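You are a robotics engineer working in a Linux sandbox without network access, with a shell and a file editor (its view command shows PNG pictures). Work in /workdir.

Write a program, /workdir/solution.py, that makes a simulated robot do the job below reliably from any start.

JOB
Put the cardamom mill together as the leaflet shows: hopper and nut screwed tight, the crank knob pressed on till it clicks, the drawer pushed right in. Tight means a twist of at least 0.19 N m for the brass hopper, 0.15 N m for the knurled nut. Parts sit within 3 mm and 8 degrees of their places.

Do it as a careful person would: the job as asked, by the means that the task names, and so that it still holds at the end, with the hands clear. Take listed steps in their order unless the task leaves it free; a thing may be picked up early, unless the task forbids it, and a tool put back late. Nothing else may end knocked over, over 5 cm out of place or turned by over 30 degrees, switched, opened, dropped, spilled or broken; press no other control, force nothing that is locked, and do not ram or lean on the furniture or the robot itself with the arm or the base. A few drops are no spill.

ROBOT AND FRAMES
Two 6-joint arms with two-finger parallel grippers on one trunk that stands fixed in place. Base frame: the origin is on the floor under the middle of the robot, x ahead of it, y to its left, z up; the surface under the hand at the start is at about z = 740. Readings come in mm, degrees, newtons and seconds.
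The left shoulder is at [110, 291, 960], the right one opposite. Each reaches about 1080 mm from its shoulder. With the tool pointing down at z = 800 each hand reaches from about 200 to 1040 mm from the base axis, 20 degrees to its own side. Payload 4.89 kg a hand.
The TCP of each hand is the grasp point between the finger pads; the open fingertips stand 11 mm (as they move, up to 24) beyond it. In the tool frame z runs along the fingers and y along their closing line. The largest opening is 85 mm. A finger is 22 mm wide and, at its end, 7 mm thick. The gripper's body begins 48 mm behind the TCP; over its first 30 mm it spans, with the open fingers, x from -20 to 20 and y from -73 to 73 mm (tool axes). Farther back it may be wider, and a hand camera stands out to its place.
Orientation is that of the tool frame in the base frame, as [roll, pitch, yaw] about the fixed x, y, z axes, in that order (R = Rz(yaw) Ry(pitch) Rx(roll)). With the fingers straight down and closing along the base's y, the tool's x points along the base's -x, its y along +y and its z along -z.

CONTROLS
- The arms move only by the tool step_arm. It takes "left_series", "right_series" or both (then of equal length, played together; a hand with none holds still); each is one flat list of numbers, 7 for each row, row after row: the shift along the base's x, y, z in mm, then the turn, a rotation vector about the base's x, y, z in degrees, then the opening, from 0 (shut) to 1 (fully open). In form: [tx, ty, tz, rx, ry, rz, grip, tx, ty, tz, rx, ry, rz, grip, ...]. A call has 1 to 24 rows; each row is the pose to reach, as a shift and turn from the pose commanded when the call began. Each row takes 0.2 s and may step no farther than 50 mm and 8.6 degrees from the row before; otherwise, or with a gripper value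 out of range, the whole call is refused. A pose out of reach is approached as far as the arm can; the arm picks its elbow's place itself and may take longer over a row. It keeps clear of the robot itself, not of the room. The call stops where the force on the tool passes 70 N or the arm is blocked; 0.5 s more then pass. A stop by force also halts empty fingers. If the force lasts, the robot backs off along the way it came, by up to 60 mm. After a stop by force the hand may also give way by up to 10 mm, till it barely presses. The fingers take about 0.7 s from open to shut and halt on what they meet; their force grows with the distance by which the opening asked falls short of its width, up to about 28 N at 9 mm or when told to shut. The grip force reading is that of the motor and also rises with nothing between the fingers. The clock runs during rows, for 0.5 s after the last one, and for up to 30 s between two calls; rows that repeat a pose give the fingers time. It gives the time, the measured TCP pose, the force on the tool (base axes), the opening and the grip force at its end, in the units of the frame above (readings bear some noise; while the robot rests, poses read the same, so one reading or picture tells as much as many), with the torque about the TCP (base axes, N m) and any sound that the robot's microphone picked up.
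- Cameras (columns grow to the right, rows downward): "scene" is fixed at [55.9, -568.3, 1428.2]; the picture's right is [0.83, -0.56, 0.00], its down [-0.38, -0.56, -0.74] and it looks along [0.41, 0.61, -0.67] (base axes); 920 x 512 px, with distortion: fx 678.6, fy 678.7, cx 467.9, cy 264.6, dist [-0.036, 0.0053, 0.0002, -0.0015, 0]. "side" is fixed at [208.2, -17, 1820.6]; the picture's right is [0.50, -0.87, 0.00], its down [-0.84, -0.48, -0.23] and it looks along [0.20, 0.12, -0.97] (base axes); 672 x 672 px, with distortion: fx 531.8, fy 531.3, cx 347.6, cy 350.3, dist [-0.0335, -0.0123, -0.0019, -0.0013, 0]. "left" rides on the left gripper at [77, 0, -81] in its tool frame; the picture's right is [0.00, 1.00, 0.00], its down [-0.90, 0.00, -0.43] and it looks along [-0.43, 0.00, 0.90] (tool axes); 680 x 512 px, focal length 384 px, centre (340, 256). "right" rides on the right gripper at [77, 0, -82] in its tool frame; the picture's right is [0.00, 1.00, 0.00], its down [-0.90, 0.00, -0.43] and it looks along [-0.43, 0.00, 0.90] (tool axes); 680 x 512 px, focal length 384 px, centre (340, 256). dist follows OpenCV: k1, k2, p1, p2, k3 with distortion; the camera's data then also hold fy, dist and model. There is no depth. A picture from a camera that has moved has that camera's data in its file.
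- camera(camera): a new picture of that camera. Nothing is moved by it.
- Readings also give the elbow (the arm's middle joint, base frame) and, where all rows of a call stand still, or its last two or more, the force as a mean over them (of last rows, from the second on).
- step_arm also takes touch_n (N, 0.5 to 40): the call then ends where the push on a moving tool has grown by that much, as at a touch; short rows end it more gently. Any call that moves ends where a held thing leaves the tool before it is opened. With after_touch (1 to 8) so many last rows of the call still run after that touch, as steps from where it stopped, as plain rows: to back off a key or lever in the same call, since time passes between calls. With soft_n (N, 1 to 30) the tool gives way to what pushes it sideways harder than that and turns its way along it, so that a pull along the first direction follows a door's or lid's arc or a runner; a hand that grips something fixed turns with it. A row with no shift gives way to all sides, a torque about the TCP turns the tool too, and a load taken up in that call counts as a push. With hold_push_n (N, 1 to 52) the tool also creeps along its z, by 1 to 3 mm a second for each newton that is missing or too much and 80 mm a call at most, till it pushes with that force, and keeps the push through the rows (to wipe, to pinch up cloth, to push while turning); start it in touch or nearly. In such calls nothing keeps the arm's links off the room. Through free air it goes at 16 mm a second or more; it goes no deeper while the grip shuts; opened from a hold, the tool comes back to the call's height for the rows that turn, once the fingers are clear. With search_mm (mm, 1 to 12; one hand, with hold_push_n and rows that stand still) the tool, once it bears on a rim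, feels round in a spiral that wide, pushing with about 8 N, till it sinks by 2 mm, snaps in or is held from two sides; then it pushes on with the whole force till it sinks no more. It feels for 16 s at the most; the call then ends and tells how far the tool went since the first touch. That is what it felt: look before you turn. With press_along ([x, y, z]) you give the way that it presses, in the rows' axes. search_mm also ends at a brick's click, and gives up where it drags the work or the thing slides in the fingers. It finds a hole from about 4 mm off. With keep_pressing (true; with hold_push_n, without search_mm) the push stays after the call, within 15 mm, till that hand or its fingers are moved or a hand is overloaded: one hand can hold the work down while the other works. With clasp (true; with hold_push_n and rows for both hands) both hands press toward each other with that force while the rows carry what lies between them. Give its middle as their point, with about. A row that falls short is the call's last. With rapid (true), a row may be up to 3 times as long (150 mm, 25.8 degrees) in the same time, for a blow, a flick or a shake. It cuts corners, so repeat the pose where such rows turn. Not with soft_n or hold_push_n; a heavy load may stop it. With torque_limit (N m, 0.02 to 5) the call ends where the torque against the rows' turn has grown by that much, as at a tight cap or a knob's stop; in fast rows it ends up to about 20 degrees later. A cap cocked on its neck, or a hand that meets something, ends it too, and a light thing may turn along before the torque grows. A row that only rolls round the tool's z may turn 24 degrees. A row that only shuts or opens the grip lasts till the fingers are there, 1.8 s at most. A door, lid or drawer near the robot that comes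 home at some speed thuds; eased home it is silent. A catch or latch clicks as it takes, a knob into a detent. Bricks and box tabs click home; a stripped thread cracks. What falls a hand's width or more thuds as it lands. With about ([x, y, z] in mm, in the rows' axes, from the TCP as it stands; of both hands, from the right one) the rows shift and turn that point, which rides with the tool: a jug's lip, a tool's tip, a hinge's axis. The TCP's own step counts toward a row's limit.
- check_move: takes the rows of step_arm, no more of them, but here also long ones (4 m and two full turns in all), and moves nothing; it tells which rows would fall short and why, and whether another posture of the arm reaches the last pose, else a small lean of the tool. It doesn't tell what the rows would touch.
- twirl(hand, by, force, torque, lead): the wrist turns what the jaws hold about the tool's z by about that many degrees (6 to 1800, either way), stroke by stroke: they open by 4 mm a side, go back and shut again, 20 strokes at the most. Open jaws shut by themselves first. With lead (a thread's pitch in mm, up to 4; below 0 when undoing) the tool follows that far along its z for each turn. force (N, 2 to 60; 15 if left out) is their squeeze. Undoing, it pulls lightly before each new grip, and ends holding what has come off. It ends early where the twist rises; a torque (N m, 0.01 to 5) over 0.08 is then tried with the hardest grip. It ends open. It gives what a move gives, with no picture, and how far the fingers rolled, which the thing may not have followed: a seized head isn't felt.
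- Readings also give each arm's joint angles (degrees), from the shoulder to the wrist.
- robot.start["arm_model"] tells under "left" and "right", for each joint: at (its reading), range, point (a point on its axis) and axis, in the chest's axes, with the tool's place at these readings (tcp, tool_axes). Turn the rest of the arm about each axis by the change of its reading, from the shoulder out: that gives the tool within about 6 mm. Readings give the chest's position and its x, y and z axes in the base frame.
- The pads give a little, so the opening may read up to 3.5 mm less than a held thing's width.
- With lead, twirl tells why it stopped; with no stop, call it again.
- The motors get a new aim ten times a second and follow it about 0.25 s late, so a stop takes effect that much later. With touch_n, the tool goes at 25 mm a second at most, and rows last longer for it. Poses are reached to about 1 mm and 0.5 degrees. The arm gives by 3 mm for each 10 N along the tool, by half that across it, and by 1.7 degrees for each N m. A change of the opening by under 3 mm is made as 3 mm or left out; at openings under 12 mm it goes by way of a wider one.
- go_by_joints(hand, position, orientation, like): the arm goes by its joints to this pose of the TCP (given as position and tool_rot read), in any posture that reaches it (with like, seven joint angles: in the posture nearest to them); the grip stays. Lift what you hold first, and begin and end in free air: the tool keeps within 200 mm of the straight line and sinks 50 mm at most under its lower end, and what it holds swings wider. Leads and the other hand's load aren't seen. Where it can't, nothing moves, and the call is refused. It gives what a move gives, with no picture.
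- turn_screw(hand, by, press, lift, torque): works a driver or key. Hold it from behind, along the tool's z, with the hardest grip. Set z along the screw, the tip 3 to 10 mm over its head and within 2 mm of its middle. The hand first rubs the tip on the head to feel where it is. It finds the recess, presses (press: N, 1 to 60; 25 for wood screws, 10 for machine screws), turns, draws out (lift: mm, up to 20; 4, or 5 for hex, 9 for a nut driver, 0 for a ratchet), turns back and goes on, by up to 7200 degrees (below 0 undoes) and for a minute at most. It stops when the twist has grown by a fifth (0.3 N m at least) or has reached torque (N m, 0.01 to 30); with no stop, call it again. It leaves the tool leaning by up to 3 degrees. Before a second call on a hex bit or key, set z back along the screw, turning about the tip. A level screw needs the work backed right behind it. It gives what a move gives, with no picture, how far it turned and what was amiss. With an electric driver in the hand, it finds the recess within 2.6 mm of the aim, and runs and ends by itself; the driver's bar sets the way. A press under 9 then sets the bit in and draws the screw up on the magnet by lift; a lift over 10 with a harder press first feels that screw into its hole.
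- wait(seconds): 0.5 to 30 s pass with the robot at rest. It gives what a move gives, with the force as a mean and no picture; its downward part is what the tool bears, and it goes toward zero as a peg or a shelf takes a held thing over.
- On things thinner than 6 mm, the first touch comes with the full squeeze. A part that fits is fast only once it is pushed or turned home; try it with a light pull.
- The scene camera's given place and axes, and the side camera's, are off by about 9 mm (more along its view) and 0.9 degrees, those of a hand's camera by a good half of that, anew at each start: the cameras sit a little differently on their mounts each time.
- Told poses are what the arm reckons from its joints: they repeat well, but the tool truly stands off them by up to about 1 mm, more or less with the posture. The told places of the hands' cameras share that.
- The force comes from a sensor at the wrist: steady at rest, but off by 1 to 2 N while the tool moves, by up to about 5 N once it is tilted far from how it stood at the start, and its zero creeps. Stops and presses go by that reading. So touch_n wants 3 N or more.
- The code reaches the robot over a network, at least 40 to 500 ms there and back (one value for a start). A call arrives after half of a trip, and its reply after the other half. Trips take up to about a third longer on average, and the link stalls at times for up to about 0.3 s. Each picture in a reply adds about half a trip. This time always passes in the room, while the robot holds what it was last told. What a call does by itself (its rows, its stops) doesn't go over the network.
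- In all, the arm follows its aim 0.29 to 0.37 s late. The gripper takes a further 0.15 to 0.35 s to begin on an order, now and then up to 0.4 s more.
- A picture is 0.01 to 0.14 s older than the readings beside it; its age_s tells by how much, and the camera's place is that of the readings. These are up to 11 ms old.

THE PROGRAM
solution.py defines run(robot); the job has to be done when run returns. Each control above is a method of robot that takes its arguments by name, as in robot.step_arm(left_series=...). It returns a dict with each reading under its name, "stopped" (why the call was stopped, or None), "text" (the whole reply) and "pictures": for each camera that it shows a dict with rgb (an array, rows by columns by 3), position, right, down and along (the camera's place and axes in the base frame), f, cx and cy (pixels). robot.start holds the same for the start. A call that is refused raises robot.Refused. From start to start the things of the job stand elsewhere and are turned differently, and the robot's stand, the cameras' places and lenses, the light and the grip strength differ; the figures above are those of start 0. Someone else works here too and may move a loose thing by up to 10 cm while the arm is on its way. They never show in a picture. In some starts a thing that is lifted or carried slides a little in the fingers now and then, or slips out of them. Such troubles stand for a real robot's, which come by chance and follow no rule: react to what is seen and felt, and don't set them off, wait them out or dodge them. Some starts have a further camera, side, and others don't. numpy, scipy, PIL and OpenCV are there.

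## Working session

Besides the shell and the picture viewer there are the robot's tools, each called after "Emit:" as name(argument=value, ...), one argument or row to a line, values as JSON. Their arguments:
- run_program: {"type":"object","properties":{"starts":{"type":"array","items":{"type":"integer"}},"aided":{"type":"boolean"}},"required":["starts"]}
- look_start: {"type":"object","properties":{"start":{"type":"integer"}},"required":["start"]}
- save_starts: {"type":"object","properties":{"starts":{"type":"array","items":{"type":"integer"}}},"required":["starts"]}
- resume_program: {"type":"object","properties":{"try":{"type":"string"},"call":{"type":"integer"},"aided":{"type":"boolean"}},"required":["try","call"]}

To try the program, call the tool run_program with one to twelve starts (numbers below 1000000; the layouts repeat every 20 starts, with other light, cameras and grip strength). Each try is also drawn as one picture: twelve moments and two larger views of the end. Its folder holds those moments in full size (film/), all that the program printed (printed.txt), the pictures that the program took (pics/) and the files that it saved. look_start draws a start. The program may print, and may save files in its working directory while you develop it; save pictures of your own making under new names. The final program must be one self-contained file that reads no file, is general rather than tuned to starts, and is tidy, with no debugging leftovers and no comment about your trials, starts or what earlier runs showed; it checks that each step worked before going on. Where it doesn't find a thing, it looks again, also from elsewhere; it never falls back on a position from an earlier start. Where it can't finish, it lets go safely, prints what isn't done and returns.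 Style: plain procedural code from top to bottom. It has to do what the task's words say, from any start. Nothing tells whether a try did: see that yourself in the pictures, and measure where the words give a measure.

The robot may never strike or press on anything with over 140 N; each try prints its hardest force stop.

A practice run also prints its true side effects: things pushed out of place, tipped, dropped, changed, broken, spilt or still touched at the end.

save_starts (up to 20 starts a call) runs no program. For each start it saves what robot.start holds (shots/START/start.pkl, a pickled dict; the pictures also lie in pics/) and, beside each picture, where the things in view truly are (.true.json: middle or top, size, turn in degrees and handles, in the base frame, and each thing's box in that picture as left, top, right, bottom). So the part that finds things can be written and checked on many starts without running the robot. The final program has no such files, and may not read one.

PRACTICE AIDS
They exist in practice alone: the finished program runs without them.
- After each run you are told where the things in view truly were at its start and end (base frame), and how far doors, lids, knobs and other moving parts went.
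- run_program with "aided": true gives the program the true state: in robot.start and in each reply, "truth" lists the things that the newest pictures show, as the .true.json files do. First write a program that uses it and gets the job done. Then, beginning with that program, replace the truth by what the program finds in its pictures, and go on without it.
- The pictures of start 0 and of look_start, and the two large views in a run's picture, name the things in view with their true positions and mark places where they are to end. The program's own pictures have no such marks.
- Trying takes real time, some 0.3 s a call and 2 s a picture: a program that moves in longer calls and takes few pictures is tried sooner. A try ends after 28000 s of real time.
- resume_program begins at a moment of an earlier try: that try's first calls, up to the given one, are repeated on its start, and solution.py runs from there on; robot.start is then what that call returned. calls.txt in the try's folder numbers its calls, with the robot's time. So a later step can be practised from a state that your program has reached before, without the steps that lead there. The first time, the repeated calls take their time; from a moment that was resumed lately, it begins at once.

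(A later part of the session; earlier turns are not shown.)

```bash
cd /workdir && grep -v "search\|flips\|still" runs/026_start0/log.txt | cut -c1-250
```

```text
[0 v0 c0] == survey cpu 0
[33 v6 c9] cal right [ 69.49   4.22 -76.75] fingers [ 0.65  0.7  -0.07] 0.97
[66 v12 c17] cal left [ 77.51  -6.17 -68.55] fingers [-0.13  0.06 -0.12] 0.95
[66 v12 c17] leaflet 403 [625.01  56.53 740.  ] yaw -83.3 tilt [0. 0.] 0.5768655559708691 (np.float64(-258.48191971014853), np.float64(196.4010676129283))
[66 v12 c17] == cabinet cpu 33
[111 v14 c20] cabinet [482.74  92.35 739.86] yaw -84.1 tilt [-0. -0.] 0.68 moved [-0.13  0.45 -0.14]
[111 v14 c20] cabinet [482.74  92.35 739.84] yaw -84.1 tilt [ 0. -0.]
[111 v14 c20] == shaft pick cpu 34
[123 v16 c22] close shaft [515.08 -82.67 749.97] yaw 89.7 tilt [-0.05 -0.04] 0.73 unlike 0.3
[123 v16 c22] route shaft left True pick [514.97 -82.74 861.77   0.04  -0.05  36.2 ] place [482.74  92.35 907.64   0.    -0.    23.27] 0.0
[130 v17 c24] close shaft [515.06 -82.73 750.11] yaw 89.8 tilt [-0.05 -0.05] 0.52 unlike 0.1
[136 v17 c26] gripped shaft 10.0 off [ 0.07  0.13 -0.19] F [-0.5 -0.2 -0.1]
[138 v17 c27] == shaft put cpu 36
[141 v18 c28] held shaft | [-1.06 -0.07 -0.08] [ 0.13 -0.51  0.3 ] 0.65 | [-1.01 -0.07 -0.53] [ 0.11 -0.75  0.21] 0.66
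[141 v18 c28] cabinet [482.74  91.93 739.71] yaw -84.0 tilt [0. 0.] 0.84 moved [ 0.42 -0.04 -0.13]
[148 v18 c30]    call step_arm stopped in row 12 (left hand): the force on the tool changed by as much as was asked; the commanded pose now lies on the row's line, as far along as the tool got []
[148 v18 c30] peck shaft [0. 0. 0.] z 56.5 goal 56.0 F [ 0.2 -0.1 -0.4]
[150 v18 c31] == shaft inspect cpu 36
[159 v20 c34] cabinet [482.85  92.16 739.47] yaw -84.0 tilt [-0.  0.] 0.80 moved [-0.22  0.13 -0.24]
[159 v20 c34] spin [482.66  92.54 795.56] yaw 90.8 tilt [-0.07 -0.01] 0.64 [482.68  92.64 795.6 ] yaw 90.9 tilt [-0.07 -0.07] 0.64
[159 v20 c34] shaft tip [ -0.38  -0.3  185.59] 90.8 0.64
[159 v20 c34] inspect shaft [-0.51 -0.1  56.21] yaw 175.0 tilt [ 0.07 -0.09] far 0.2 score 0.64
[159 v20 c34] == cone burr pick cpu 37
[174 v22 c37] close cone burr [ 577.67 -221.08  739.74] yaw 71.1 tilt [-0.14 -0.17] 0.58 unlike 0.7
[174 v22 c37] route cone burr right True pick [ 577.57 -221.2   778.85    0.17   -0.14   -1.22] place [482.85  92.16 854.57   0.    -0.   -13.39] 0.0
[181 v23 c39] close cone burr [ 577.67 -221.09  739.68] yaw 71.2 tilt [-0.15 -0.08] 0.52 unlike 0.7
[187 v23 c41] gripped cone burr 20.0 off [-0.27  0.32  0.19] F [ 0.  -0.5 -0.1]
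[189 v23 c42] == cone burr put cpu 40
[194 v24 c43] held cone burr | [0.12 0.28 0.07] [ 0.02  0.44 -2.11] 0.52 | [-0.14  0.23  0.36] [ 0.06  0.33 -3.07] 0.52
[194 v24 c43] cabinet [481.9   91.9  739.39] yaw -84.0 tilt [-0.  0.] 0.76 moved [ 0.16 -0.97 -0.08]
[194 v24 c43] spin [481.85  91.9  795.47] yaw 88.6 tilt [0.08 0.13] 0.60 [481.81  91.91 795.55] yaw 88.5 tilt [0.09 0.12] 0.60
[194 v24 c43] shaft tip [ -0.27   0.17 185.58] 88.6 0.60
[208 v24 c46] peck cone burr [0. 0. 0.] z 102.1 goal 102.0 F [0.8 0.  0.1]
[210 v24 c47] == cone burr inspect cpu 41
[218 v26 c50] cabinet [482.17  92.09 739.27] yaw -84.0 tilt [-0.01  0.  ] 0.71 moved [-0.16  0.29 -0.12]
[218 v26 c50] inspect cone burr [-0.2   0.1  76.96] yaw 169.1 tilt [ 0.39 -1.21] far 1.0 score 0.52
[218 v26 c50] == ring burr pick cpu 41
[232 v28 c53] close ring burr [544.09 286.38 749.62] yaw -131.6 tilt [-0.63 -0.55] 0.73 unlike 0.4
[232 v28 c53] route ring burr left True pick [543.72 286.05 783.71   0.55  -0.63  48.71] place [482.17  92.09 849.37   0.    -0.   -60.65] 0.0
[238 v29 c55] close ring burr [544.11 286.41 749.59] yaw -131.6 tilt [-0.61 -0.73] 0.75 unlike 0.4
[245 v29 c57] gripped ring burr 38.7 off [ 0.31 -0.21  0.08] F [-0.3 -0.3 -0.1]
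[247 v29 c58] == ring burr put cpu 43
[253 v30 c59] held ring burr | [-0.07  0.01  0.25] [-0.54  0.04 -0.61] 0.58 | [-0.32  0.09  0.49] [-0.77 -0.11 -0.66] 0.59
[253 v30 c59] cabinet [482.73  92.15 739.34] yaw -84.1 tilt [-0.01  0.  ] 0.80 moved [-0.01  0.56  0.07]
[253 v30 c59] spin [482.48  92.17 795.4 ] yaw 90.3 tilt [-0.05 -0.02] 0.62 [482.38  92.18 795.47] yaw 90.2 tilt [ 0.   -0.01] 0.62
[253 v30 c59] shaft tip [ -0.01  -0.34 185.57] 90.3 0.62
[267 v30 c62] peck ring burr [0. 0. 0.] z 107.2 goal 106.8 F [-0.6 -0.1 -0.6]
[269 v30 c63] == ring burr inspect cpu 43
[278 v32 c66] cabinet [482.7   91.98 739.3 ] yaw -84.1 tilt [-0.01  0.01] 0.76 moved [ 0.17 -0.05 -0.03]
[278 v32 c66] inspect ring burr [-1.04  0.52 76.46] yaw 179.2 tilt [-0.14 -0.49] far 0.5 score 0.65
[278 v32 c66] == hopper pick cpu 44
[289 v34 c68] close hopper [508.14 477.31 739.32] yaw -105.2 tilt [-0.24 -0.03] 0.71 unlike 0.9
[289 v34 c68] route hopper left True pick [507.87 477.28 804.46   0.03  -0.24  11.82] place [482.68  91.99 880.45   0.    -0.    74.87] 0.0
[294 v35 c70] close hopper [508.18 477.41 739.2 ] yaw -112.9 tilt [-0.23 -0.27] 0.66 unlike 1.2
[301 v35 c72] gripped hopper 56.8 off [ 0.05  0.14 -0.66] F [-0.2  0.2 -0.3]
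[303 v35 c73] == hopper put cpu 45
[307 v36 c74] held hopper | [ 0.14  0.06 -0.66] [ 0.18  0.07 -0.12] 0.54 | [ 0.21  0.06 -0.74] [ 0.18  0.08 -0.1 ] 0.54
[307 v36 c74] cabinet [482.55  92.19 739.24] yaw -84.2 tilt [-0.01  0.01] 0.76 moved [-0.22 -0.12 -0.06]
[307 v36 c74] spin [482.57  92.22 795.24] yaw 90.7 tilt [-0.05  0.08] 0.63 [482.59  92.26 795.24] yaw 91.0 tilt [-0.07  0.06] 0.63
[307 v36 c74] shaft tip [ -0.19  -0.05 185.5 ] 90.7 0.63
[323 v36 c77]    call step_arm stopped in row 23 (left hand): the force on the tool changed by as much as was asked; the commanded pose now lies on the row's line, as far along as the tool got []
[323 v36 c77] peck hopper [0. 0. 0.] z 83.0 goal 86.0 F [-0.6 -0.3 -2.8]
[323 v36 c77] == hopper tighten cpu 46
[379 v36 c79]    call twirl the twist at the wrist rose to the torque asked for []
[379 v36 c79] twirl [ -0.02  -0.32 143.26] [  0.56  -0.16 -51.42] the twist at the wrist rose to the torque asked for ['fingers rolled: 545.0', 'strokes: 5', 'stopped: the twist at the wrist rose to the torque asked for']
[380 v36 c80] == hopper inspect cpu 46
[388 v38 c83] cabinet [482.71  92.31 739.22] yaw -84.7 tilt [-0.02  0.02] 0.77 moved [-0.1   0.17 -0.02]
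[388 v38 c83] inspect hopper [ 0.07 -0.21 76.5 ] yaw -6.4 tilt [-0.34  0.21] far 0.5 score 0.70
[388 v38 c83] == bearing ring pick cpu 47
[398 v40 c85] close bearing ring [438.12 275.15 749.45] yaw 85.2 tilt [-0.07 -0.02] 0.69 unlike 1.3
[398 v40 c85] route bearing ring left True pick [438.09 275.14 776.56   0.02  -0.07 -10.09] place [482.68  92.34 894.13   0.    -0.    21.61] 0.0
[404 v41 c87] close bearing ring [438.14 275.15 749.8 ] yaw 85.4 tilt [-0.   -0.23] 0.71 unlike 2.2
[411 v41 c89] gripped bearing ring 56.4 off [-0.12  0.19 -0.09] F [-0.6 -0.3 -0.2]
[413 v41 c90] == bearing ring put cpu 48
[417 v42 c91] held bearing ring | [-0.28  0.25  0.29] [ 0.26 -0.32 -3.62] 0.66 | [-0.42  0.27  0.44] [ 0.27 -0.47 -3.74] 0.66
[417 v42 c91] cabinet [482.43  92.52 739.24] yaw -84.8 tilt [-0.01  0.02] 0.76 moved [-0.24 -0.26  0.02]
[417 v42 c91] spin [482.43  92.67 795.31] yaw 90.9 tilt [-0.12 -0.02] 0.60 [482.45  92.73 795.37] yaw 90.9 tilt [-0.14 -0.05] 0.60
[417 v42 c91] shaft tip [ -0.06  -0.21 185.57] 90.9 0.60
[429 v42 c94]    call step_arm stopped in row 4 (left hand): the force on the tool changed by as much as was asked; the commanded pose now lies on the row's line, as far along as the tool got []
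[429 v42 c94] peck bearing ring [0. 0. 0.] z 128.7 goal 127.8 F [-0.1  0.3  0.9]
[431 v42 c95] == bearing ring inspect cpu 49
[439 v44 c98] cabinet [482.47  92.67 739.25] yaw -84.8 tilt [-0.01  0.02] 0.76 moved [-0.15  0.05  0.01]
[439 v44 c98] inspect bearing ring [ -0.15   0.12 128.56] yaw -179.9 tilt [0.44 0.15] far 0.8 score 0.70
[439 v44 c98] == lid pick cpu 50
[449 v46 c100] close lid [304.13 429.25 749.19] yaw -98.5 tilt [-0.35 -0.59] 0.80 unlike 0.7
[449 v46 c100] route lid left True pick [307.16 428.98 773.54   0.65   9.65 -28.94] place [483.63  95.67 905.38  -9.28   3.72  86.27] 0.5
[455 v47 c102] close lid [304.09 429.22 749.12] yaw -97.1 tilt [-0.32 -0.57] 0.76 unlike 1.3
[462 v47 c104] gripped lid 56.8 off [-0.63  0.26 -0.95] F [-0.5 -0.4  3.6]
[464 v47 c105] == lid put cpu 51
[468 v48 c106] held lid | [-0.01  0.3  -0.45] [-0.29 -0.02 -0.29] 0.76 | [ 0.17  0.3  -0.67] [-0.37  0.31 -0.17] 0.78
[468 v48 c106] cabinet [482.09  92.61 739.17] yaw -84.6 tilt [-0.    0.02] 0.77 moved [ 0.03 -0.38 -0.08]
[468 v48 c106] spin [482.15  92.66 795.12] yaw 90.5 tilt [-0.09  0.  ] 0.64 [482.19  92.68 795.08] yaw 90.1 tilt [-0.11 -0.01] 0.65
[468 v48 c106] shaft tip [  0.01  -0.15 185.45] 90.5 0.64
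[478 v48 c108]    call step_arm stopped in row 22 (left hand): the force on the tool changed by as much as was asked; the commanded pose now lies on the row's line, as far along as the tool got []
[478 v48 c108] peck lid [0. 0. 0.] z 142.9 goal 141.8 F [-0.5  0.1 -0.1]
[480 v48 c109] == lid inspect cpu 51
[488 v50 c112] cabinet [482.34  92.58 739.17] yaw -84.6 tilt [0.   0.02] 0.80 moved [ 0.05  0.24 -0.  ]
[488 v50 c112] inspect lid [ -0.15   0.21 142.41] yaw 53.6 tilt [ 0.07 -0.08] far 0.6 score 0.83
[488 v50 c112] == crank pick cpu 52
[488 v50 c112] check left hand would fall short: row 17, 18, 19 (row 17: joint 6 at its end (1 is at the shoulder); short by 9.0 mm and 114.0 degrees; another posture of the arm reaches the last pose)
[488 v50 c112] TROUBLE crank the left arm can't get there
[494 v50 c113] == crank pick cpu 52
[507 v52 c116] close crank [ 345.74 -241.57  743.03] yaw 46.8 tilt [ -0.42 -12.3 ] 0.70 unlike 1.3
[507 v52 c116] route crank left True pick [ 348.21 -244.46  769.77    4.97    6.33  -76.9 ] place [482.31  96.59 925.49 -10.    -0.08 -70.9 ] 0.25
[513 v53 c118] close crank [ 345.8  -241.5   743.09] yaw 46.9 tilt [ -0.23 -12.46] 0.73 unlike 1.4
[520 v53 c120] gripped crank 20.0 off [-0.07  0.06 -0.49] F [ 0.1 -0.5  0. ]
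[522 v53 c121] == crank put cpu 53
[526 v54 c122] held crank | [-0.03 -0.18 -0.38] [ 0.43  0.05 -0.19] 0.71 | [ 0.02 -0.17 -0.47] [ 0.44  0.07 -0.21] 0.71
[526 v54 c122] cabinet [482.59  92.65 739.17] yaw -84.6 tilt [0.   0.02] 0.81 moved [-0.04  0.26  0.  ]
[526 v54 c122] spin [482.55  92.69 795.22] yaw 89.5 tilt [-0.3  -0.18] 0.59 [482.45  92.68 795.27] yaw 89.3 tilt [-0.24 -0.15] 0.59
[526 v54 c122] shaft tip [  0.35  -0.77 185.55] 89.5 0.59
[534 v54 c124]    call step_arm stopped in row 15 (left hand): the force on the tool changed by as much as was asked; the commanded pose now lies on the row's line, as far along as the tool got []
[534 v54 c124] peck crank [0. 0. 0.] z 161.3 goal 159.6 F [-0.6  0.   0.2]
[536 v54 c125] == crank inspect cpu 54
[544 v56 c128] cabinet [482.59  92.29 739.18] yaw -84.6 tilt [0.   0.02] 0.80 moved [ 0.36 -0.04  0.01]
[544 v56 c128] crank [ -0.55  -0.1  160.6 ] yaw 173.9 tilt [-4.46  3.03] heading 89.3 0.70
[544 v56 c128] inspect crank [ -0.56  -0.08 160.64] yaw 173.9 tilt [-4.51  2.78] far 1.0 score 0.70
[544 v56 c128] == washer pick cpu 55
[555 v58 c130] close washer [365.37 -83.31 758.16] yaw 3.3 tilt [-3.15  5.12] 0.62 unlike 1.9
[555 v58 c130] route washer left True pick [364.14 -81.31 780.49  -5.13  -3.15  46.6 ] place [482.59  92.36 933.04   0.    -0.    -8.27] 0.0
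[562 v59 c132] close washer [365.26 -82.87 757.54] yaw 4.6 tilt [-0.76  0.  ] 0.78 unlike 1.8
[568 v59 c134] gripped washer 22.0 off [-0.04  0.17  0.39] F [ 0.1 -0.1  0.4]
[570 v59 c135] == washer put cpu 56
[574 v60 c136] held washer | [-0.3   0.4  -0.02] [0.02 1.55 0.02] 0.81 | [ 0.03  0.4  -0.37] [0.01 2.03 0.04] 0.81
[574 v60 c136] cabinet [482.75  92.62 739.17] yaw -84.7 tilt [0.   0.03] 0.75 moved [-0.32  0.2  -0.01]
[574 v60 c136] shaft tip [ -1.16  -0.18 185.53] 89.1 0.57
[580 v60 c138] peck washer [0. 0. 0.] z 175.6 goal 175.8 F [-0.5 -0.1 -0.1]
[582 v60 c139] == washer inspect cpu 57
[591 v62 c142] cabinet [482.82  92.68 739.14] yaw -84.5 tilt [0.01 0.02] 0.76 moved [-0.05  0.07 -0.03]
[591 v62 c142] inspect washer [ -1.69  -0.12 173.26] yaw 55.3 tilt [-2.29 -1.6 ] far 1.9 score 0.73
[591 v62 c142] == nut pick cpu 57
[605 v64 c145] close nut [ 428.51 -100.27  749.69] yaw 5.7 tilt [-0.46  1.3 ] 0.58 unlike 0.5
[605 v64 c145] route nut right True pick [428.29 -99.66 776.84  -1.3   -0.46  -6.12] place [482.85  92.76 941.8    0.    -0.    95.1 ] 0.0
[612 v65 c147] close nut [ 428.54 -100.17  749.63] yaw 5.2 tilt [-0.64  0.87] 0.59 unlike 1.2
[618 v65 c149] gripped nut 26.0 off [ 0.17  0.22 -0.23] F [ 1.   0.1 -0.1]
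[621 v65 c150] == nut put cpu 58
[626 v66 c151] held nut | [-0.03  0.18  0.16] [-0.56  1.45  0.12] 0.57 | [-0.46  0.23  0.71] [-0.92  1.33  0.8 ] 0.61
[626 v66 c151] cabinet [482.25  92.65 739.2 ] yaw -84.6 tilt [0.01 0.02] 0.67 moved [-0.02 -0.57  0.06]
[626 v66 c151] shaft tip [ -1.66   0.3  185.5 ] 89.6 0.50
[632 v66 c153]    call step_arm stopped in row 6 (right hand): the force on the tool changed by as much as was asked; the commanded pose now lies on the row's line, as far along as the tool got []
[632 v66 c153] peck nut [0. 0. 0.] z 181.9 goal 181.8 F [-0.1 -1.1  1.7]
[632 v66 c153] == nut tighten cpu 59
[640 v67 c155] crank [ -1.08   0.31 161.33] yaw 173.1 tilt [-6.33 -1.57] heading 88.5 0.66
[704 v67 c159] twirl [ -0.89  -0.1  205.9 ] [  1.63   0.48 -83.99] None ['chest axes: [[1.0, 0.0, 0.0], [0.0, 1.0, 0.0], [0.0, 0.0, 1.0]]', 'fingers rolled: 720.0', 'strokes: 5']
[760 v67 c161] twirl [ -0.89  -0.1  204.8 ] [ -0.    -0.28 -84.92] None ['chest axes: [[1.0, 0.0, 0.0], [0.0, 1.0, 0.0], [0.0, 0.0, 1.0]]', 'fingers rolled: 720.0', 'strokes: 5']
[813 v67 c163]    call twirl the twist at the wrist rose to the torque asked for []
[813 v67 c163] twirl [ -1.4   -1.26 204.  ] [  -0.34   -0.62 -113.19] the twist at the wrist rose to the torque asked for ['fingers rolled: 560.0', 'strokes: 5', 'stopped: the twist at the wrist rose to the torque asked for']
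[825 v67 c167] == nut inspect cpu 60
[834 v69 c170] cabinet [481.33  92.83 739.16] yaw -84.6 tilt [0.01 0.02] 0.68 moved [-0.27 -0.9  -0.05]
[834 v69 c170] inspect nut [ -2.18  -0.74 175.35] yaw -155.9 tilt [-0.74 -0.18] far -0.1 score 0.59
[834 v69 c170] == knob pick cpu 61
[847 v71 c172] close knob [ 439.4  -166.99  749.47] yaw -12.1 tilt [ 0.41 -0.18] 0.72 unlike 0.3
[847 v71 c172] route knob right True pick [ 439.69 -167.11  790.43    0.18    0.41  -10.31] place [483.14 164.2  939.62   0.    -0.    94.84] 0.0
[856 v72 c174] close knob [ 439.4  -166.95  749.4 ] yaw -12.4 tilt [ 0.34 -0.26] 0.71 unlike 0.3
[862 v72 c176] gripped knob 27.6 off [ 0.01 -0.67 -0.04] F [ 1.6 -1.1  1.5]
[864 v72 c177] == knob put cpu 66
[872 v73 c179] held knob | [-0.71 -2.32 -0.11] [1.69 0.74 0.02] 0.47 | [-1.14 -1.24 -1.47] [ 1.22 -2.6   1.14] 0.45
[872 v73 c179] cabinet [482.15  92.6  739.16] yaw -84.7 tilt [0.01 0.03] 0.72 moved [0.31 0.8  0.01]
[872 v73 c179] crank [ -1.8   -0.52 160.17] yaw 171.6 tilt [-1.38 -0.3 ] heading 86.9 0.66
[879 v73 c181]    call step_arm stopped in row 12 (right hand): the force on the tool changed by as much as was asked; the commanded pose now lies on the row's line, as far along as the tool got []
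[879 v73 c181] peck knob [0. 0. 0.] z 165.8 goal 168.2 F [0.9 0.2 1.5]
[881 v73 c182] == knob press cpu 67
[901 v73 c188]    call step_arm stopped in row 8 (left hand): the force on the tool changed by as much as was asked; the commanded pose now lies on the row's line, as far along as the tool got []
[906 v73 c191]    call step_arm None ['heard: snap']
[906 v73 c191] pressed [ 0.1  1.  11.3] heard: snap
[908 v73 c192] == knob inspect cpu 67
[917 v75 c195] cabinet [482.73  92.44 739.11] yaw -84.7 tilt [0.02 0.03] 0.74 moved [ 0.22  0.56 -0.05]
[917 v75 c195] crank [ -0.72  -0.11 159.7 ] yaw 170.9 tilt [-1.17  5.19] heading 86.2 0.77
[917 v75 c195] inspect knob [-72.01  11.01 164.16] yaw 172.0 tilt [-1.57  1.06] far 1.2 score 0.71
[917 v75 c195] == crank turn cpu 68
[917 v75 c195] crank off by -170.9
[948 v77 c205] cabinet [482.54  92.63 739.11] yaw -84.6 tilt [0.02 0.03] 0.77 moved [-0.21 -0.17  0.  ]
[948 v77 c205] crank [  0.38  -0.34 160.55] yaw -0.1 tilt [0.02 0.39] heading -84.7 0.68
[948 v77 c205] crank off by 0.1
[948 v77 c205] == drawer pick cpu 69
[958 v77 c207] check right hand would fall short: row 15, 16, 17, 18, 19 (row 15: joint 6 at its end (1 is at the shoulder); short by 8.0 mm and 56.0 degrees; another posture of the arm reaches the last pose)
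[958 v77 c207] TROUBLE drawer the right arm can't get there
[958 v77 c207] == drawer pick cpu 69
[958 v77 c207] check right hand would fall short: row 16, 17, 18, 19 (row 16: joint 6 at its end (1 is at the shoulder); short by 7.0 mm and 49.0 degrees; another posture of the arm reaches the last pose)
[958 v77 c207] TROUBLE drawer the right arm can't get there
[958 v77 c207] == drawer pick cpu 69
[958 v77 c207] check right hand would fall short: row 15, 16, 17, 18, 19 (row 15: joint 6 at its end (1 is at the shoulder); short by 8.0 mm and 56.0 degrees; another posture of the arm reaches the last pose)
[958 v77 c207] TROUBLE drawer the right arm can't get there
[958 v77 c207] == drawer pick cpu 70
[958 v77 c207] check right hand would fall short: row 16, 17, 18, 19 (row 16: joint 6 at its end (1 is at the shoulder); short by 8.0 mm and 51.0 degrees; another posture of the arm reaches the last pose)
[958 v77 c207] TROUBLE drawer the right arm can't get there
[958 v77 c207] == drawer pick cpu 70
[958 v77 c207] check right hand would fall short: row 16, 17, 18, 19 (row 16: joint 6 at its end (1 is at the shoulder); short by 7.0 mm and 49.0 degrees; another posture of the arm reaches the last pose)
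[958 v77 c207] TROUBLE drawer the right arm can't get there
```

View /workdir/runs/026_start0/film.png

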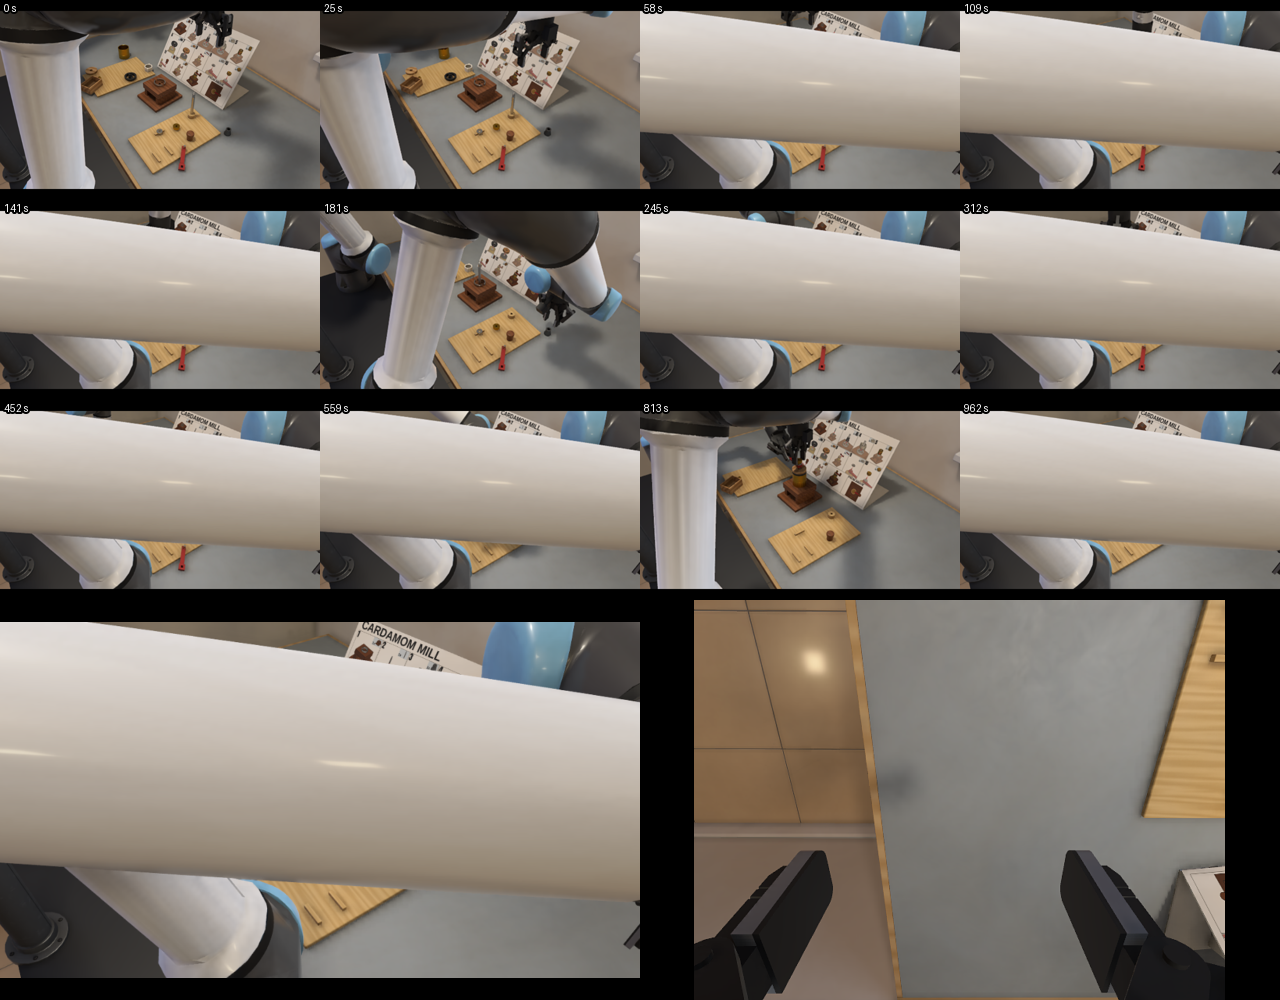

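```bash
cd /workdir && wc -l src/* && cat src/e_arm.py src/h_plan.py
```

```text
   61 src/a_geom.py
  125 src/b_shape.py
   30 src/c_models.py
  117 src/d_fit.py
  121 src/e_arm.py
   84 src/f_cal.py
  209 src/g_find.py
  196 src/h_plan.py
  656 src/i_job.py
 1599 total
# ---------------------------------------------------------------- the arms

HANDS = ("right", "left")
SIDE = {"left": 1, "right": -1}
state = {}
places = {}


class Trouble(Exception):
    """A step did not work out."""


def call(control, **arguments):
    reply = getattr(state["robot"], control)(**arguments)
    state["now"].update(reply)
    state["heard"] += " ".join(line for line in reply["text"].splitlines() if line.startswith("heard"))
    dev_call(control, arguments, reply)  # DEV
    return reply


def tool(hand):
    now = state["now"]
    return frame(now[hand + "_position"], Rotation.from_euler("xyz", now[hand + "_tool_rot"], degrees=True).as_matrix())


def opening(hand):
    return float(state["now"][hand + "_opening"])


def force(hand):
    return np.array(state["now"][hand + "_contact_force"], float)


def pointing(p, yaw=0.0, lean=0.0):
    """A tool pose with the fingers down; a lean above 0 takes the camera up and over the TCP."""
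    return frame(p, rot(Z * yaw) @ rot(Y * lean) @ DOWN)


def wrist(hand, place, axis):
    """For a TCP and the tool's z: the wrist's middle, the way the arm points, and the second wrist joint's axis."""
    middle = place - 242 * axis
    way = (middle - [60, 420 * SIDE[hand], 0]) * [1, 1, 0]
    ahead = rot(Z * SIDE[hand] * np.degrees(np.arcsin(min(1, 134 / norm(way))))) @ unit(way)
    return middle, ahead, unit(np.cross(axis, np.cross(Z, ahead)))


def to_numbers(hand, pose):
    """A tool pose as place, swing from the vertical and roll of the last joint: straight lines in these stay in range."""
    across = wrist(hand, pose[:3, 3], pose[:3, 2])[2]
    return np.r_[pose[:3, 3], swing(-Z, pose[:3, 2])[:2], heading(-across @ pose[:3, :3])]


def to_pose(hand, numbers):
    axis = rot([numbers[3], numbers[4], 0]) @ -Z
    across = wrist(hand, numbers[:3], axis)[2]
    return frame(numbers[:3], np.c_[-across, np.cross(across, axis), axis] @ rot(Z * -numbers[5]))


def path(hand, start, goals, step=46.0, degrees=7.5):
    poses, a = [], to_numbers(hand, start)
    for goal in goals:
        b = to_numbers(hand, goal)
        fine = [to_pose(hand, a + (b - a) * k / 8) for k in range(9)]
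        turned = max(norm(rotvec(p[:3, :3] @ q[:3, :3].T)) for p, q in zip(fine, fine[1:])) * 8
        n = int(max(1, np.ceil(norm((b - a)[:3]) / step), np.ceil(turned / degrees)))
        poses += [to_pose(hand, a + (b - a) * k / n) for k in range(1, n + 1)]
        a = b
    return poses


def series(hand, poses):
    aim = state["aim"][hand]
    rows = [[*(p[:3, 3] - aim[:3, 3]), *rotvec(p[:3, :3] @ aim[:3, :3].T), state["grip"][hand] / 85] for p in poses]
    return {hand + "_series": [float(number) for row in rows for number in row]}


def play(hand, poses, **options):
    """Runs through the poses and tells whether it was stopped. state["aim"] keeps the commanded pose."""
    for first in range(0, len(poses), 24):
        part = poses[first:first + 24]
        stopped = call("step_arm", **series(hand, part), **options)["stopped"]
        state["aim"][hand] = tool(hand) if stopped or "hold_push_n" in options else part[-1]
        if hand in state["held"] and ("left the tool" in (stopped or "") or opening(hand) < 3):
            raise Trouble(f"the {state['held'].pop(hand)[0]} slipped out")
        if stopped:
            return True
    return False


def move(hand, *goals, step=46.0, degrees=7.5):
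    """A move through free air, made good once if it ends off its last goal."""
    for _ in range(2):
        poses = path(hand, state["aim"][hand], goals, step, degrees)
        stopped = play(hand, poses + poses[-1:] * 2)
        state["aim"][hand], goals = tool(hand), goals[-1:]
        miss = norm((tool(hand) - goals[0])[:3, 3])
        if stopped or miss < 1.5:
            break
    if stopped or miss > 4:
        state["barred"].append((hand, goals[0]))
        raise Trouble(f"the {hand} arm was held up")


def feel(hand, *goals, step=2.5, touch=3):
    """A slow move that ends at a touch; tells whether there was one."""
    poses = path(hand, state["aim"][hand], goals, step)
    return play(hand, poses + poses[-1:] * 2, touch_n=touch)


def set_grip(hand, width):
    width = float(np.clip(width, 0, 85))
    if width != state["grip"][hand]:
        state["grip"][hand] = width
        play(hand, [state["aim"][hand]])


def look(hand):
    picture = state["robot"].camera(camera=hand)["pictures"][hand]
    view = make_view(picture, hand, tool(hand), opening(hand))
    dev_saw(hand, picture, view)  # DEV
    return view
# ---------------------------------------------------------------- keeping clear and choosing grips

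ANY = range(0, 360, 15)
# The ways to hold each part, the best first: its width there, the place (x, y), the fingertips' heights and the hand's turns.
HOLDS = {
    "shaft": [(10, (0, 0), (88, 93), range(30, 390, 60))],
    "cone burr": [(19.7, (0, 0), (15.5, 18), ANY)],
    "ring burr": [(38.8, (0, 0), (12, 15), (0, 180, 20, 200, 160, 340)), (47.6, (0, 0), (12, 15), (90, 270))],
    "hopper": [(56.8, (0, 0), (46, 49), ANY)],
    "bearing ring": [(57, (0, 0), (8, 10), ANY)],
    "lid": [(56.8, (0, 0), (2, 4, 6), ANY)],
    "crank": [(19.8, (0, 0), (2, 4, 7), (0, 180)), (19.8, (0, 0), (7,), (90, 270)), (13.4, (30, 0), (1.5,), (0, 180)),
              (7, (70, 0), (11, 14), ANY)],
    "washer": [(21.8, (0, 0), (-1, 1), ANY)],
    "nut": [(25.6, (0, 0), (4, 7), ANY)],
    "knob": [(28, (0, 0), (18, 21), ANY)],
    "drawer": [(56, (0, -26), (12, 18), (90, 270)), (56, (0, 10), (12, 18), (90, 270))],
}
# The hand's greatest lean at the mill; how far a part may slide home by itself; its tilt when it lies on its side.
MOST_LEAN = {"shaft": 80, "cone burr": 30, "ring burr": 40, "hopper": 0, "nut": 0, "washer": 10, "knob": 60, "drawer": 40}
MOST_FALL = {"cone burr": 80, "ring burr": 32, "lid": 10, "washer": 6}
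LYING = {"cone burr": 99, "knob": 83, "ring burr": 90, "hopper": 90, "bearing ring": 90, "nut": 90, "crank": 90}
SPARE = 16
BACK = shift(0, 0, -45)


def block(xs, ys, zs, gap):
    """Points all over the faces of a box."""
    points = np.stack(np.meshgrid(*(np.linspace(a, b, int((b - a) / gap) + 2) for a, b in (xs, ys, zs))), -1)
    outer = np.ones(points.shape[:3], bool)
    outer[1:-1, 1:-1, 1:-1] = False
    return points[outer]


@functools.cache
def hand_points(width):
    """Points on the fingers, and on the rest of the hand with its camera."""
    tip, gap = finger_reach(width), width / 2
    finger = np.vstack([block((-11, 11), (gap, gap + 7), (tip - 38, tip), 5),
                        block((-8, 8), (gap + 7, gap + 14), (tip - 39, tip - 7), 7),
                        block((-15, 15), (gap + 2, gap + 34), (tip - 62, tip - 34), 7)])
    body = [block((-20, 20), (-73, 73), (-78, -48), 11), block((-38, 38), (-45, 45), (-142, -78), 11),
            block((61, 93), (-16, 16), (-97, -65), 11), block((38, 85), (-16, 16), (-110, -95), 11)]
    return np.vstack([finger, finger * [1, -1, 1]]), np.vstack(body)


def room(things):
    """Height maps of the things, each grown by so many mm."""
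    heights = height_map(things)
    return {margin: cv2.dilate(heights, cv2.getStructuringElement(cv2.MORPH_ELLIPSE if margin < 20 else cv2.MORPH_RECT, (margin + 1,) * 2))
            for margin in (2, 8, 16, 50)}


def clearance(pose, width, maps, margins=(2, 8)):
    fingers, body = hand_points(width)
    return min(above(maps[margins[0]], apply(pose, fingers)).min(), above(maps[margins[1]], apply(pose, body)).min() - 3)


def arm_points(hand, pose):
    """Points under the wrist's joints and the forearm, and the first wrist joint's place ahead of and above the shoulder."""
    middle, ahead, across = wrist(hand, pose[:3, 3], pose[:3, 2])
    first = middle - 100 * across
    end = first + SIDE[hand] * 127 * np.cross(Z, ahead)
    points = np.array([middle, first, (first + end) / 2, end, end - 80 * ahead + 25 * Z, end - 160 * ahead + 50 * Z]) - 60 * Z
    return points, (first - [60, 420 * SIDE[hand], 0]) @ ahead, first[2] - 960, ahead


def strain(hand, poses, widths, maps):
    """How awkward the hardest of these poses is for the hand; infinite if it can't take one of them."""
    worst = 0.0
    for pose in poses:
        free = min(clearance(pose, width, maps) for width in widths)
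        if free < 0 or any(h == hand and norm((p - pose)[:3, 3]) < 50 and abs(p - pose)[:3, :3].max() < 0.3 for h, p in state["barred"]):
            return np.inf
        points, out, up, ahead = arm_points(hand, pose)
        used = np.array([150 / max(out, 1), np.hypot(out, up) / 800, to_numbers(hand, pose)[5] / 165, pose[:3, 2] @ np.cross(Z, ahead) / 0.92])
        if abs(used).max() > 1 or above(maps[50], points).min() < 0:
            return np.inf
        crowded = clearance(pose, widths[-1], maps, (8, 16)) < 0
        worst = max(worst, 7 * (1 + pose[2, 2]) + (used ** 8).sum() + 0.8 * crowded + max(0, 2 - free) / 4
                    + max(0, -SIDE[hand] * pose[1, 3]) / 300)
    return worst + 0.3 * (hand != state["hand"])


def easiest(options, widths, things, hands=HANDS):
    """Of the options, each a list of poses, the hand and the one that suit best; earlier ones are preferred."""
    maps = room(things)
    ways = [(strain(hand, poses, widths, maps) + k / len(options), hand, poses) for k, poses in enumerate(options) for hand in hands]
    cost, hand, poses = min(ways, key=lambda way: way[0])
    return (hand, poses) if cost < np.inf else (None, None)


def grips(name, pose, most_lean, holds=None):
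    """The ways to take the part, each with its cost, width, turn, lean and the tool's pose in the part's frame."""
    up, top = pose[2, :3], SHAPES[name]["hulls"][0][:, 2].max()
    for i, (width, (x, y), heights, turns) in enumerate(HOLDS[name][:holds]):
        if 45 < tilt(pose) < 135 and name in (*ROUND, "shaft"):
            turns = heading(up), heading(up) + 180
        elif turns is ANY:
            turns = np.add(ANY, heading(up))
        for angle, lean in itertools.product(turns, range(-170, 190, 10)):
            plumb = np.degrees(np.arctan2(up @ rot(Z * angle)[:, 0], up[2]))
            if abs(lean) > most_lean or abs(wrap(lean - plumb)) > 60:
                continue
            sine = abs(np.sin(np.radians(lean)))
            for (j, height), (k, beyond) in itertools.product(enumerate(heights), enumerate((5, 2, 0) if sine > 0.6 else (5,))):
                height = height + 11 * sine ** 2
                height = top - height if abs(lean) > 90 and name != "shaft" else height
                place = shift(x, y, height) @ turn(Z, angle) @ turn(Y, lean) @ frame(R=DOWN) @ shift(0, 0, beyond * sine - finger_reach(width))
                yield dict(cost=i + 0.25 * j + 0.6 * k, width=width, angle=angle, lean=lean, pose=place)


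def routes(name, pose, ways, goals, hands=HANDS):
    """How to bring the part to a goal in one of these grips, the easiest first, as (cost, hand, grip, goal).
    goals(hand, grip, maps) gives the goals with their costs."""
    maps, picks, found = room(all_but(name)), [], []
    for grip, hand in itertools.product(ways, hands):
        at, width = pose @ grip["pose"], grip["width"]
        picks.append((grip["cost"] + strain(hand, [at, at @ BACK], (width, width + SPARE), maps), hand, grip))
    for cost, hand, grip in sorted(picks, key=lambda pick: pick[0]):
        if cost == np.inf or (found and cost > found[0][0]) or len(found) > 600:
            break
        found += [(cost + more, hand, grip, goal) for more, goal in goals(hand, grip, maps) if more < np.inf]
        found.sort(key=lambda route: route[0])
    return found


def free_spots(name, near):
    """Flat, free places among the furniture, the nearest first."""
    heights, area = height_map(all_but(name)), np.zeros(SIZE, np.uint8)
    around = np.ones((int(SHAPES[name]["reach"]) // 2 * 2 + 13,) * 2)
    corners = np.vstack([apply(places[thing], SHAPES[thing]["corners"]) for thing in FURNITURE if thing in places])
    cv2.fillConvexPoly(area, cv2.convexHull(cells(np.vstack([corners + 70 * Y, corners - 70 * Y]))), 1)
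    flat = (cv2.dilate(heights, around) == cv2.erode(heights, around)) & (heights < TABLE + 11) & (cv2.erode(area, around) > 0)
    rows, columns = np.nonzero(flat)
    points, spots = np.c_[CORNER + CELL * np.c_[columns, rows], heights[rows, columns]], []
    while len(points) and len(spots) < 8:
        spots.append(points[norm(points - near).argmin()])
        points = points[norm(points - spots[-1]) > 70]
    return spots


def resting(name, rest, near):
    """Goals (see routes) at which the part comes to rest at this tilt, out of the way."""
    spots = free_spots(name, near)
    if name == "shaft":
        spots = [(places["draining board"] @ SOCKET)[:3, 3]] if "draining board" in places else []

    def goals(hand, grip, maps):
        lying = turn(Y, -rest * np.sign(grip["lean"])) @ turn(Z, -grip["angle"])
        lying[2, 3] -= apply(lying, SHAPES[name]["corners"])[:, 2].min()
        lying[:2, 3] -= apply(lying, SHAPES[name]["middle"])[:2]
        for spot, yaw in itertools.product(spots, range(0, 360, 30)):
            goal, width = frame(spot, rot(Z * yaw)) @ lying, grip["width"]
            yield strain(hand, [shift(0, 0, 2) @ goal @ grip["pose"]], (width, width + SPARE), maps) + norm(spot - near) / 200, goal
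    return goals


def travel(hand, goal):
    """Rises straight up, passes over all that is in the way, and comes straight down to the goal."""
    start, maps, points = state["aim"][hand], room(places), np.vstack(hand_points(round(opening(hand))))
    if hand in state["held"]:
        name, held = state["held"][hand]
        points = np.vstack([points, apply(held, SHAPES[name]["corners"])])
    far = hand not in state["held"] and norm((goal - start)[:2, 3]) > 150
    heights = np.maximum(maps[16], TABLE + (150 if far else 65))
    poses, levels = [start.copy(), *path(hand, start, [goal], 15, 2.5)], []
    for pose in poses:
        arm, out, _, ahead = arm_points(hand, pose)
        if pose is not poses[0] and pose is not poses[-1]:
            pose[:3, 3] += ahead * max(0, 150 - out)
        levels.append(pose[2, 3] + max(0, 10 - above(heights, apply(pose, points)).min(), -above(maps[50], arm).min()))
    for k, pose in enumerate(poses):
        pose[2, 3] = max(levels[max(0, k - 4):k + 5])
    check = [*poses[::len(poses) // 20 + 1], poses[-1], goal]
    verdict = state["robot"].check_move(**series(hand, check))["text"]
    if "fall short" in verdict:
        log('check', verdict)  # DEV
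        state["barred"].append((hand, goal))
        raise Trouble(f"the {hand} arm can't get there")
    rise, sink = ([pose] * (2 if pose[2, 3] > end[2, 3] + 5 else 0) for pose, end in ((poses[0], start), (poses[-1], goal)))
    move(hand, *rise, *poses[3:-1:3], *sink, goal, step=30 if hand in state["held"] and len(poses) < 4 else 48)


def park(hand):
    rest = pointing([420, 480 * SIDE[hand], 1050])
    if norm((state["aim"][hand] - rest)[:3, 3]) > 10:
        travel(hand, rest)


def use(hand):
    """Gets the other hand out of this one's way."""
    if hand is None:
        raise Trouble("neither hand has room")
    state["hand"] = hand
    park(HANDS[1 - HANDS.index(hand)])
```

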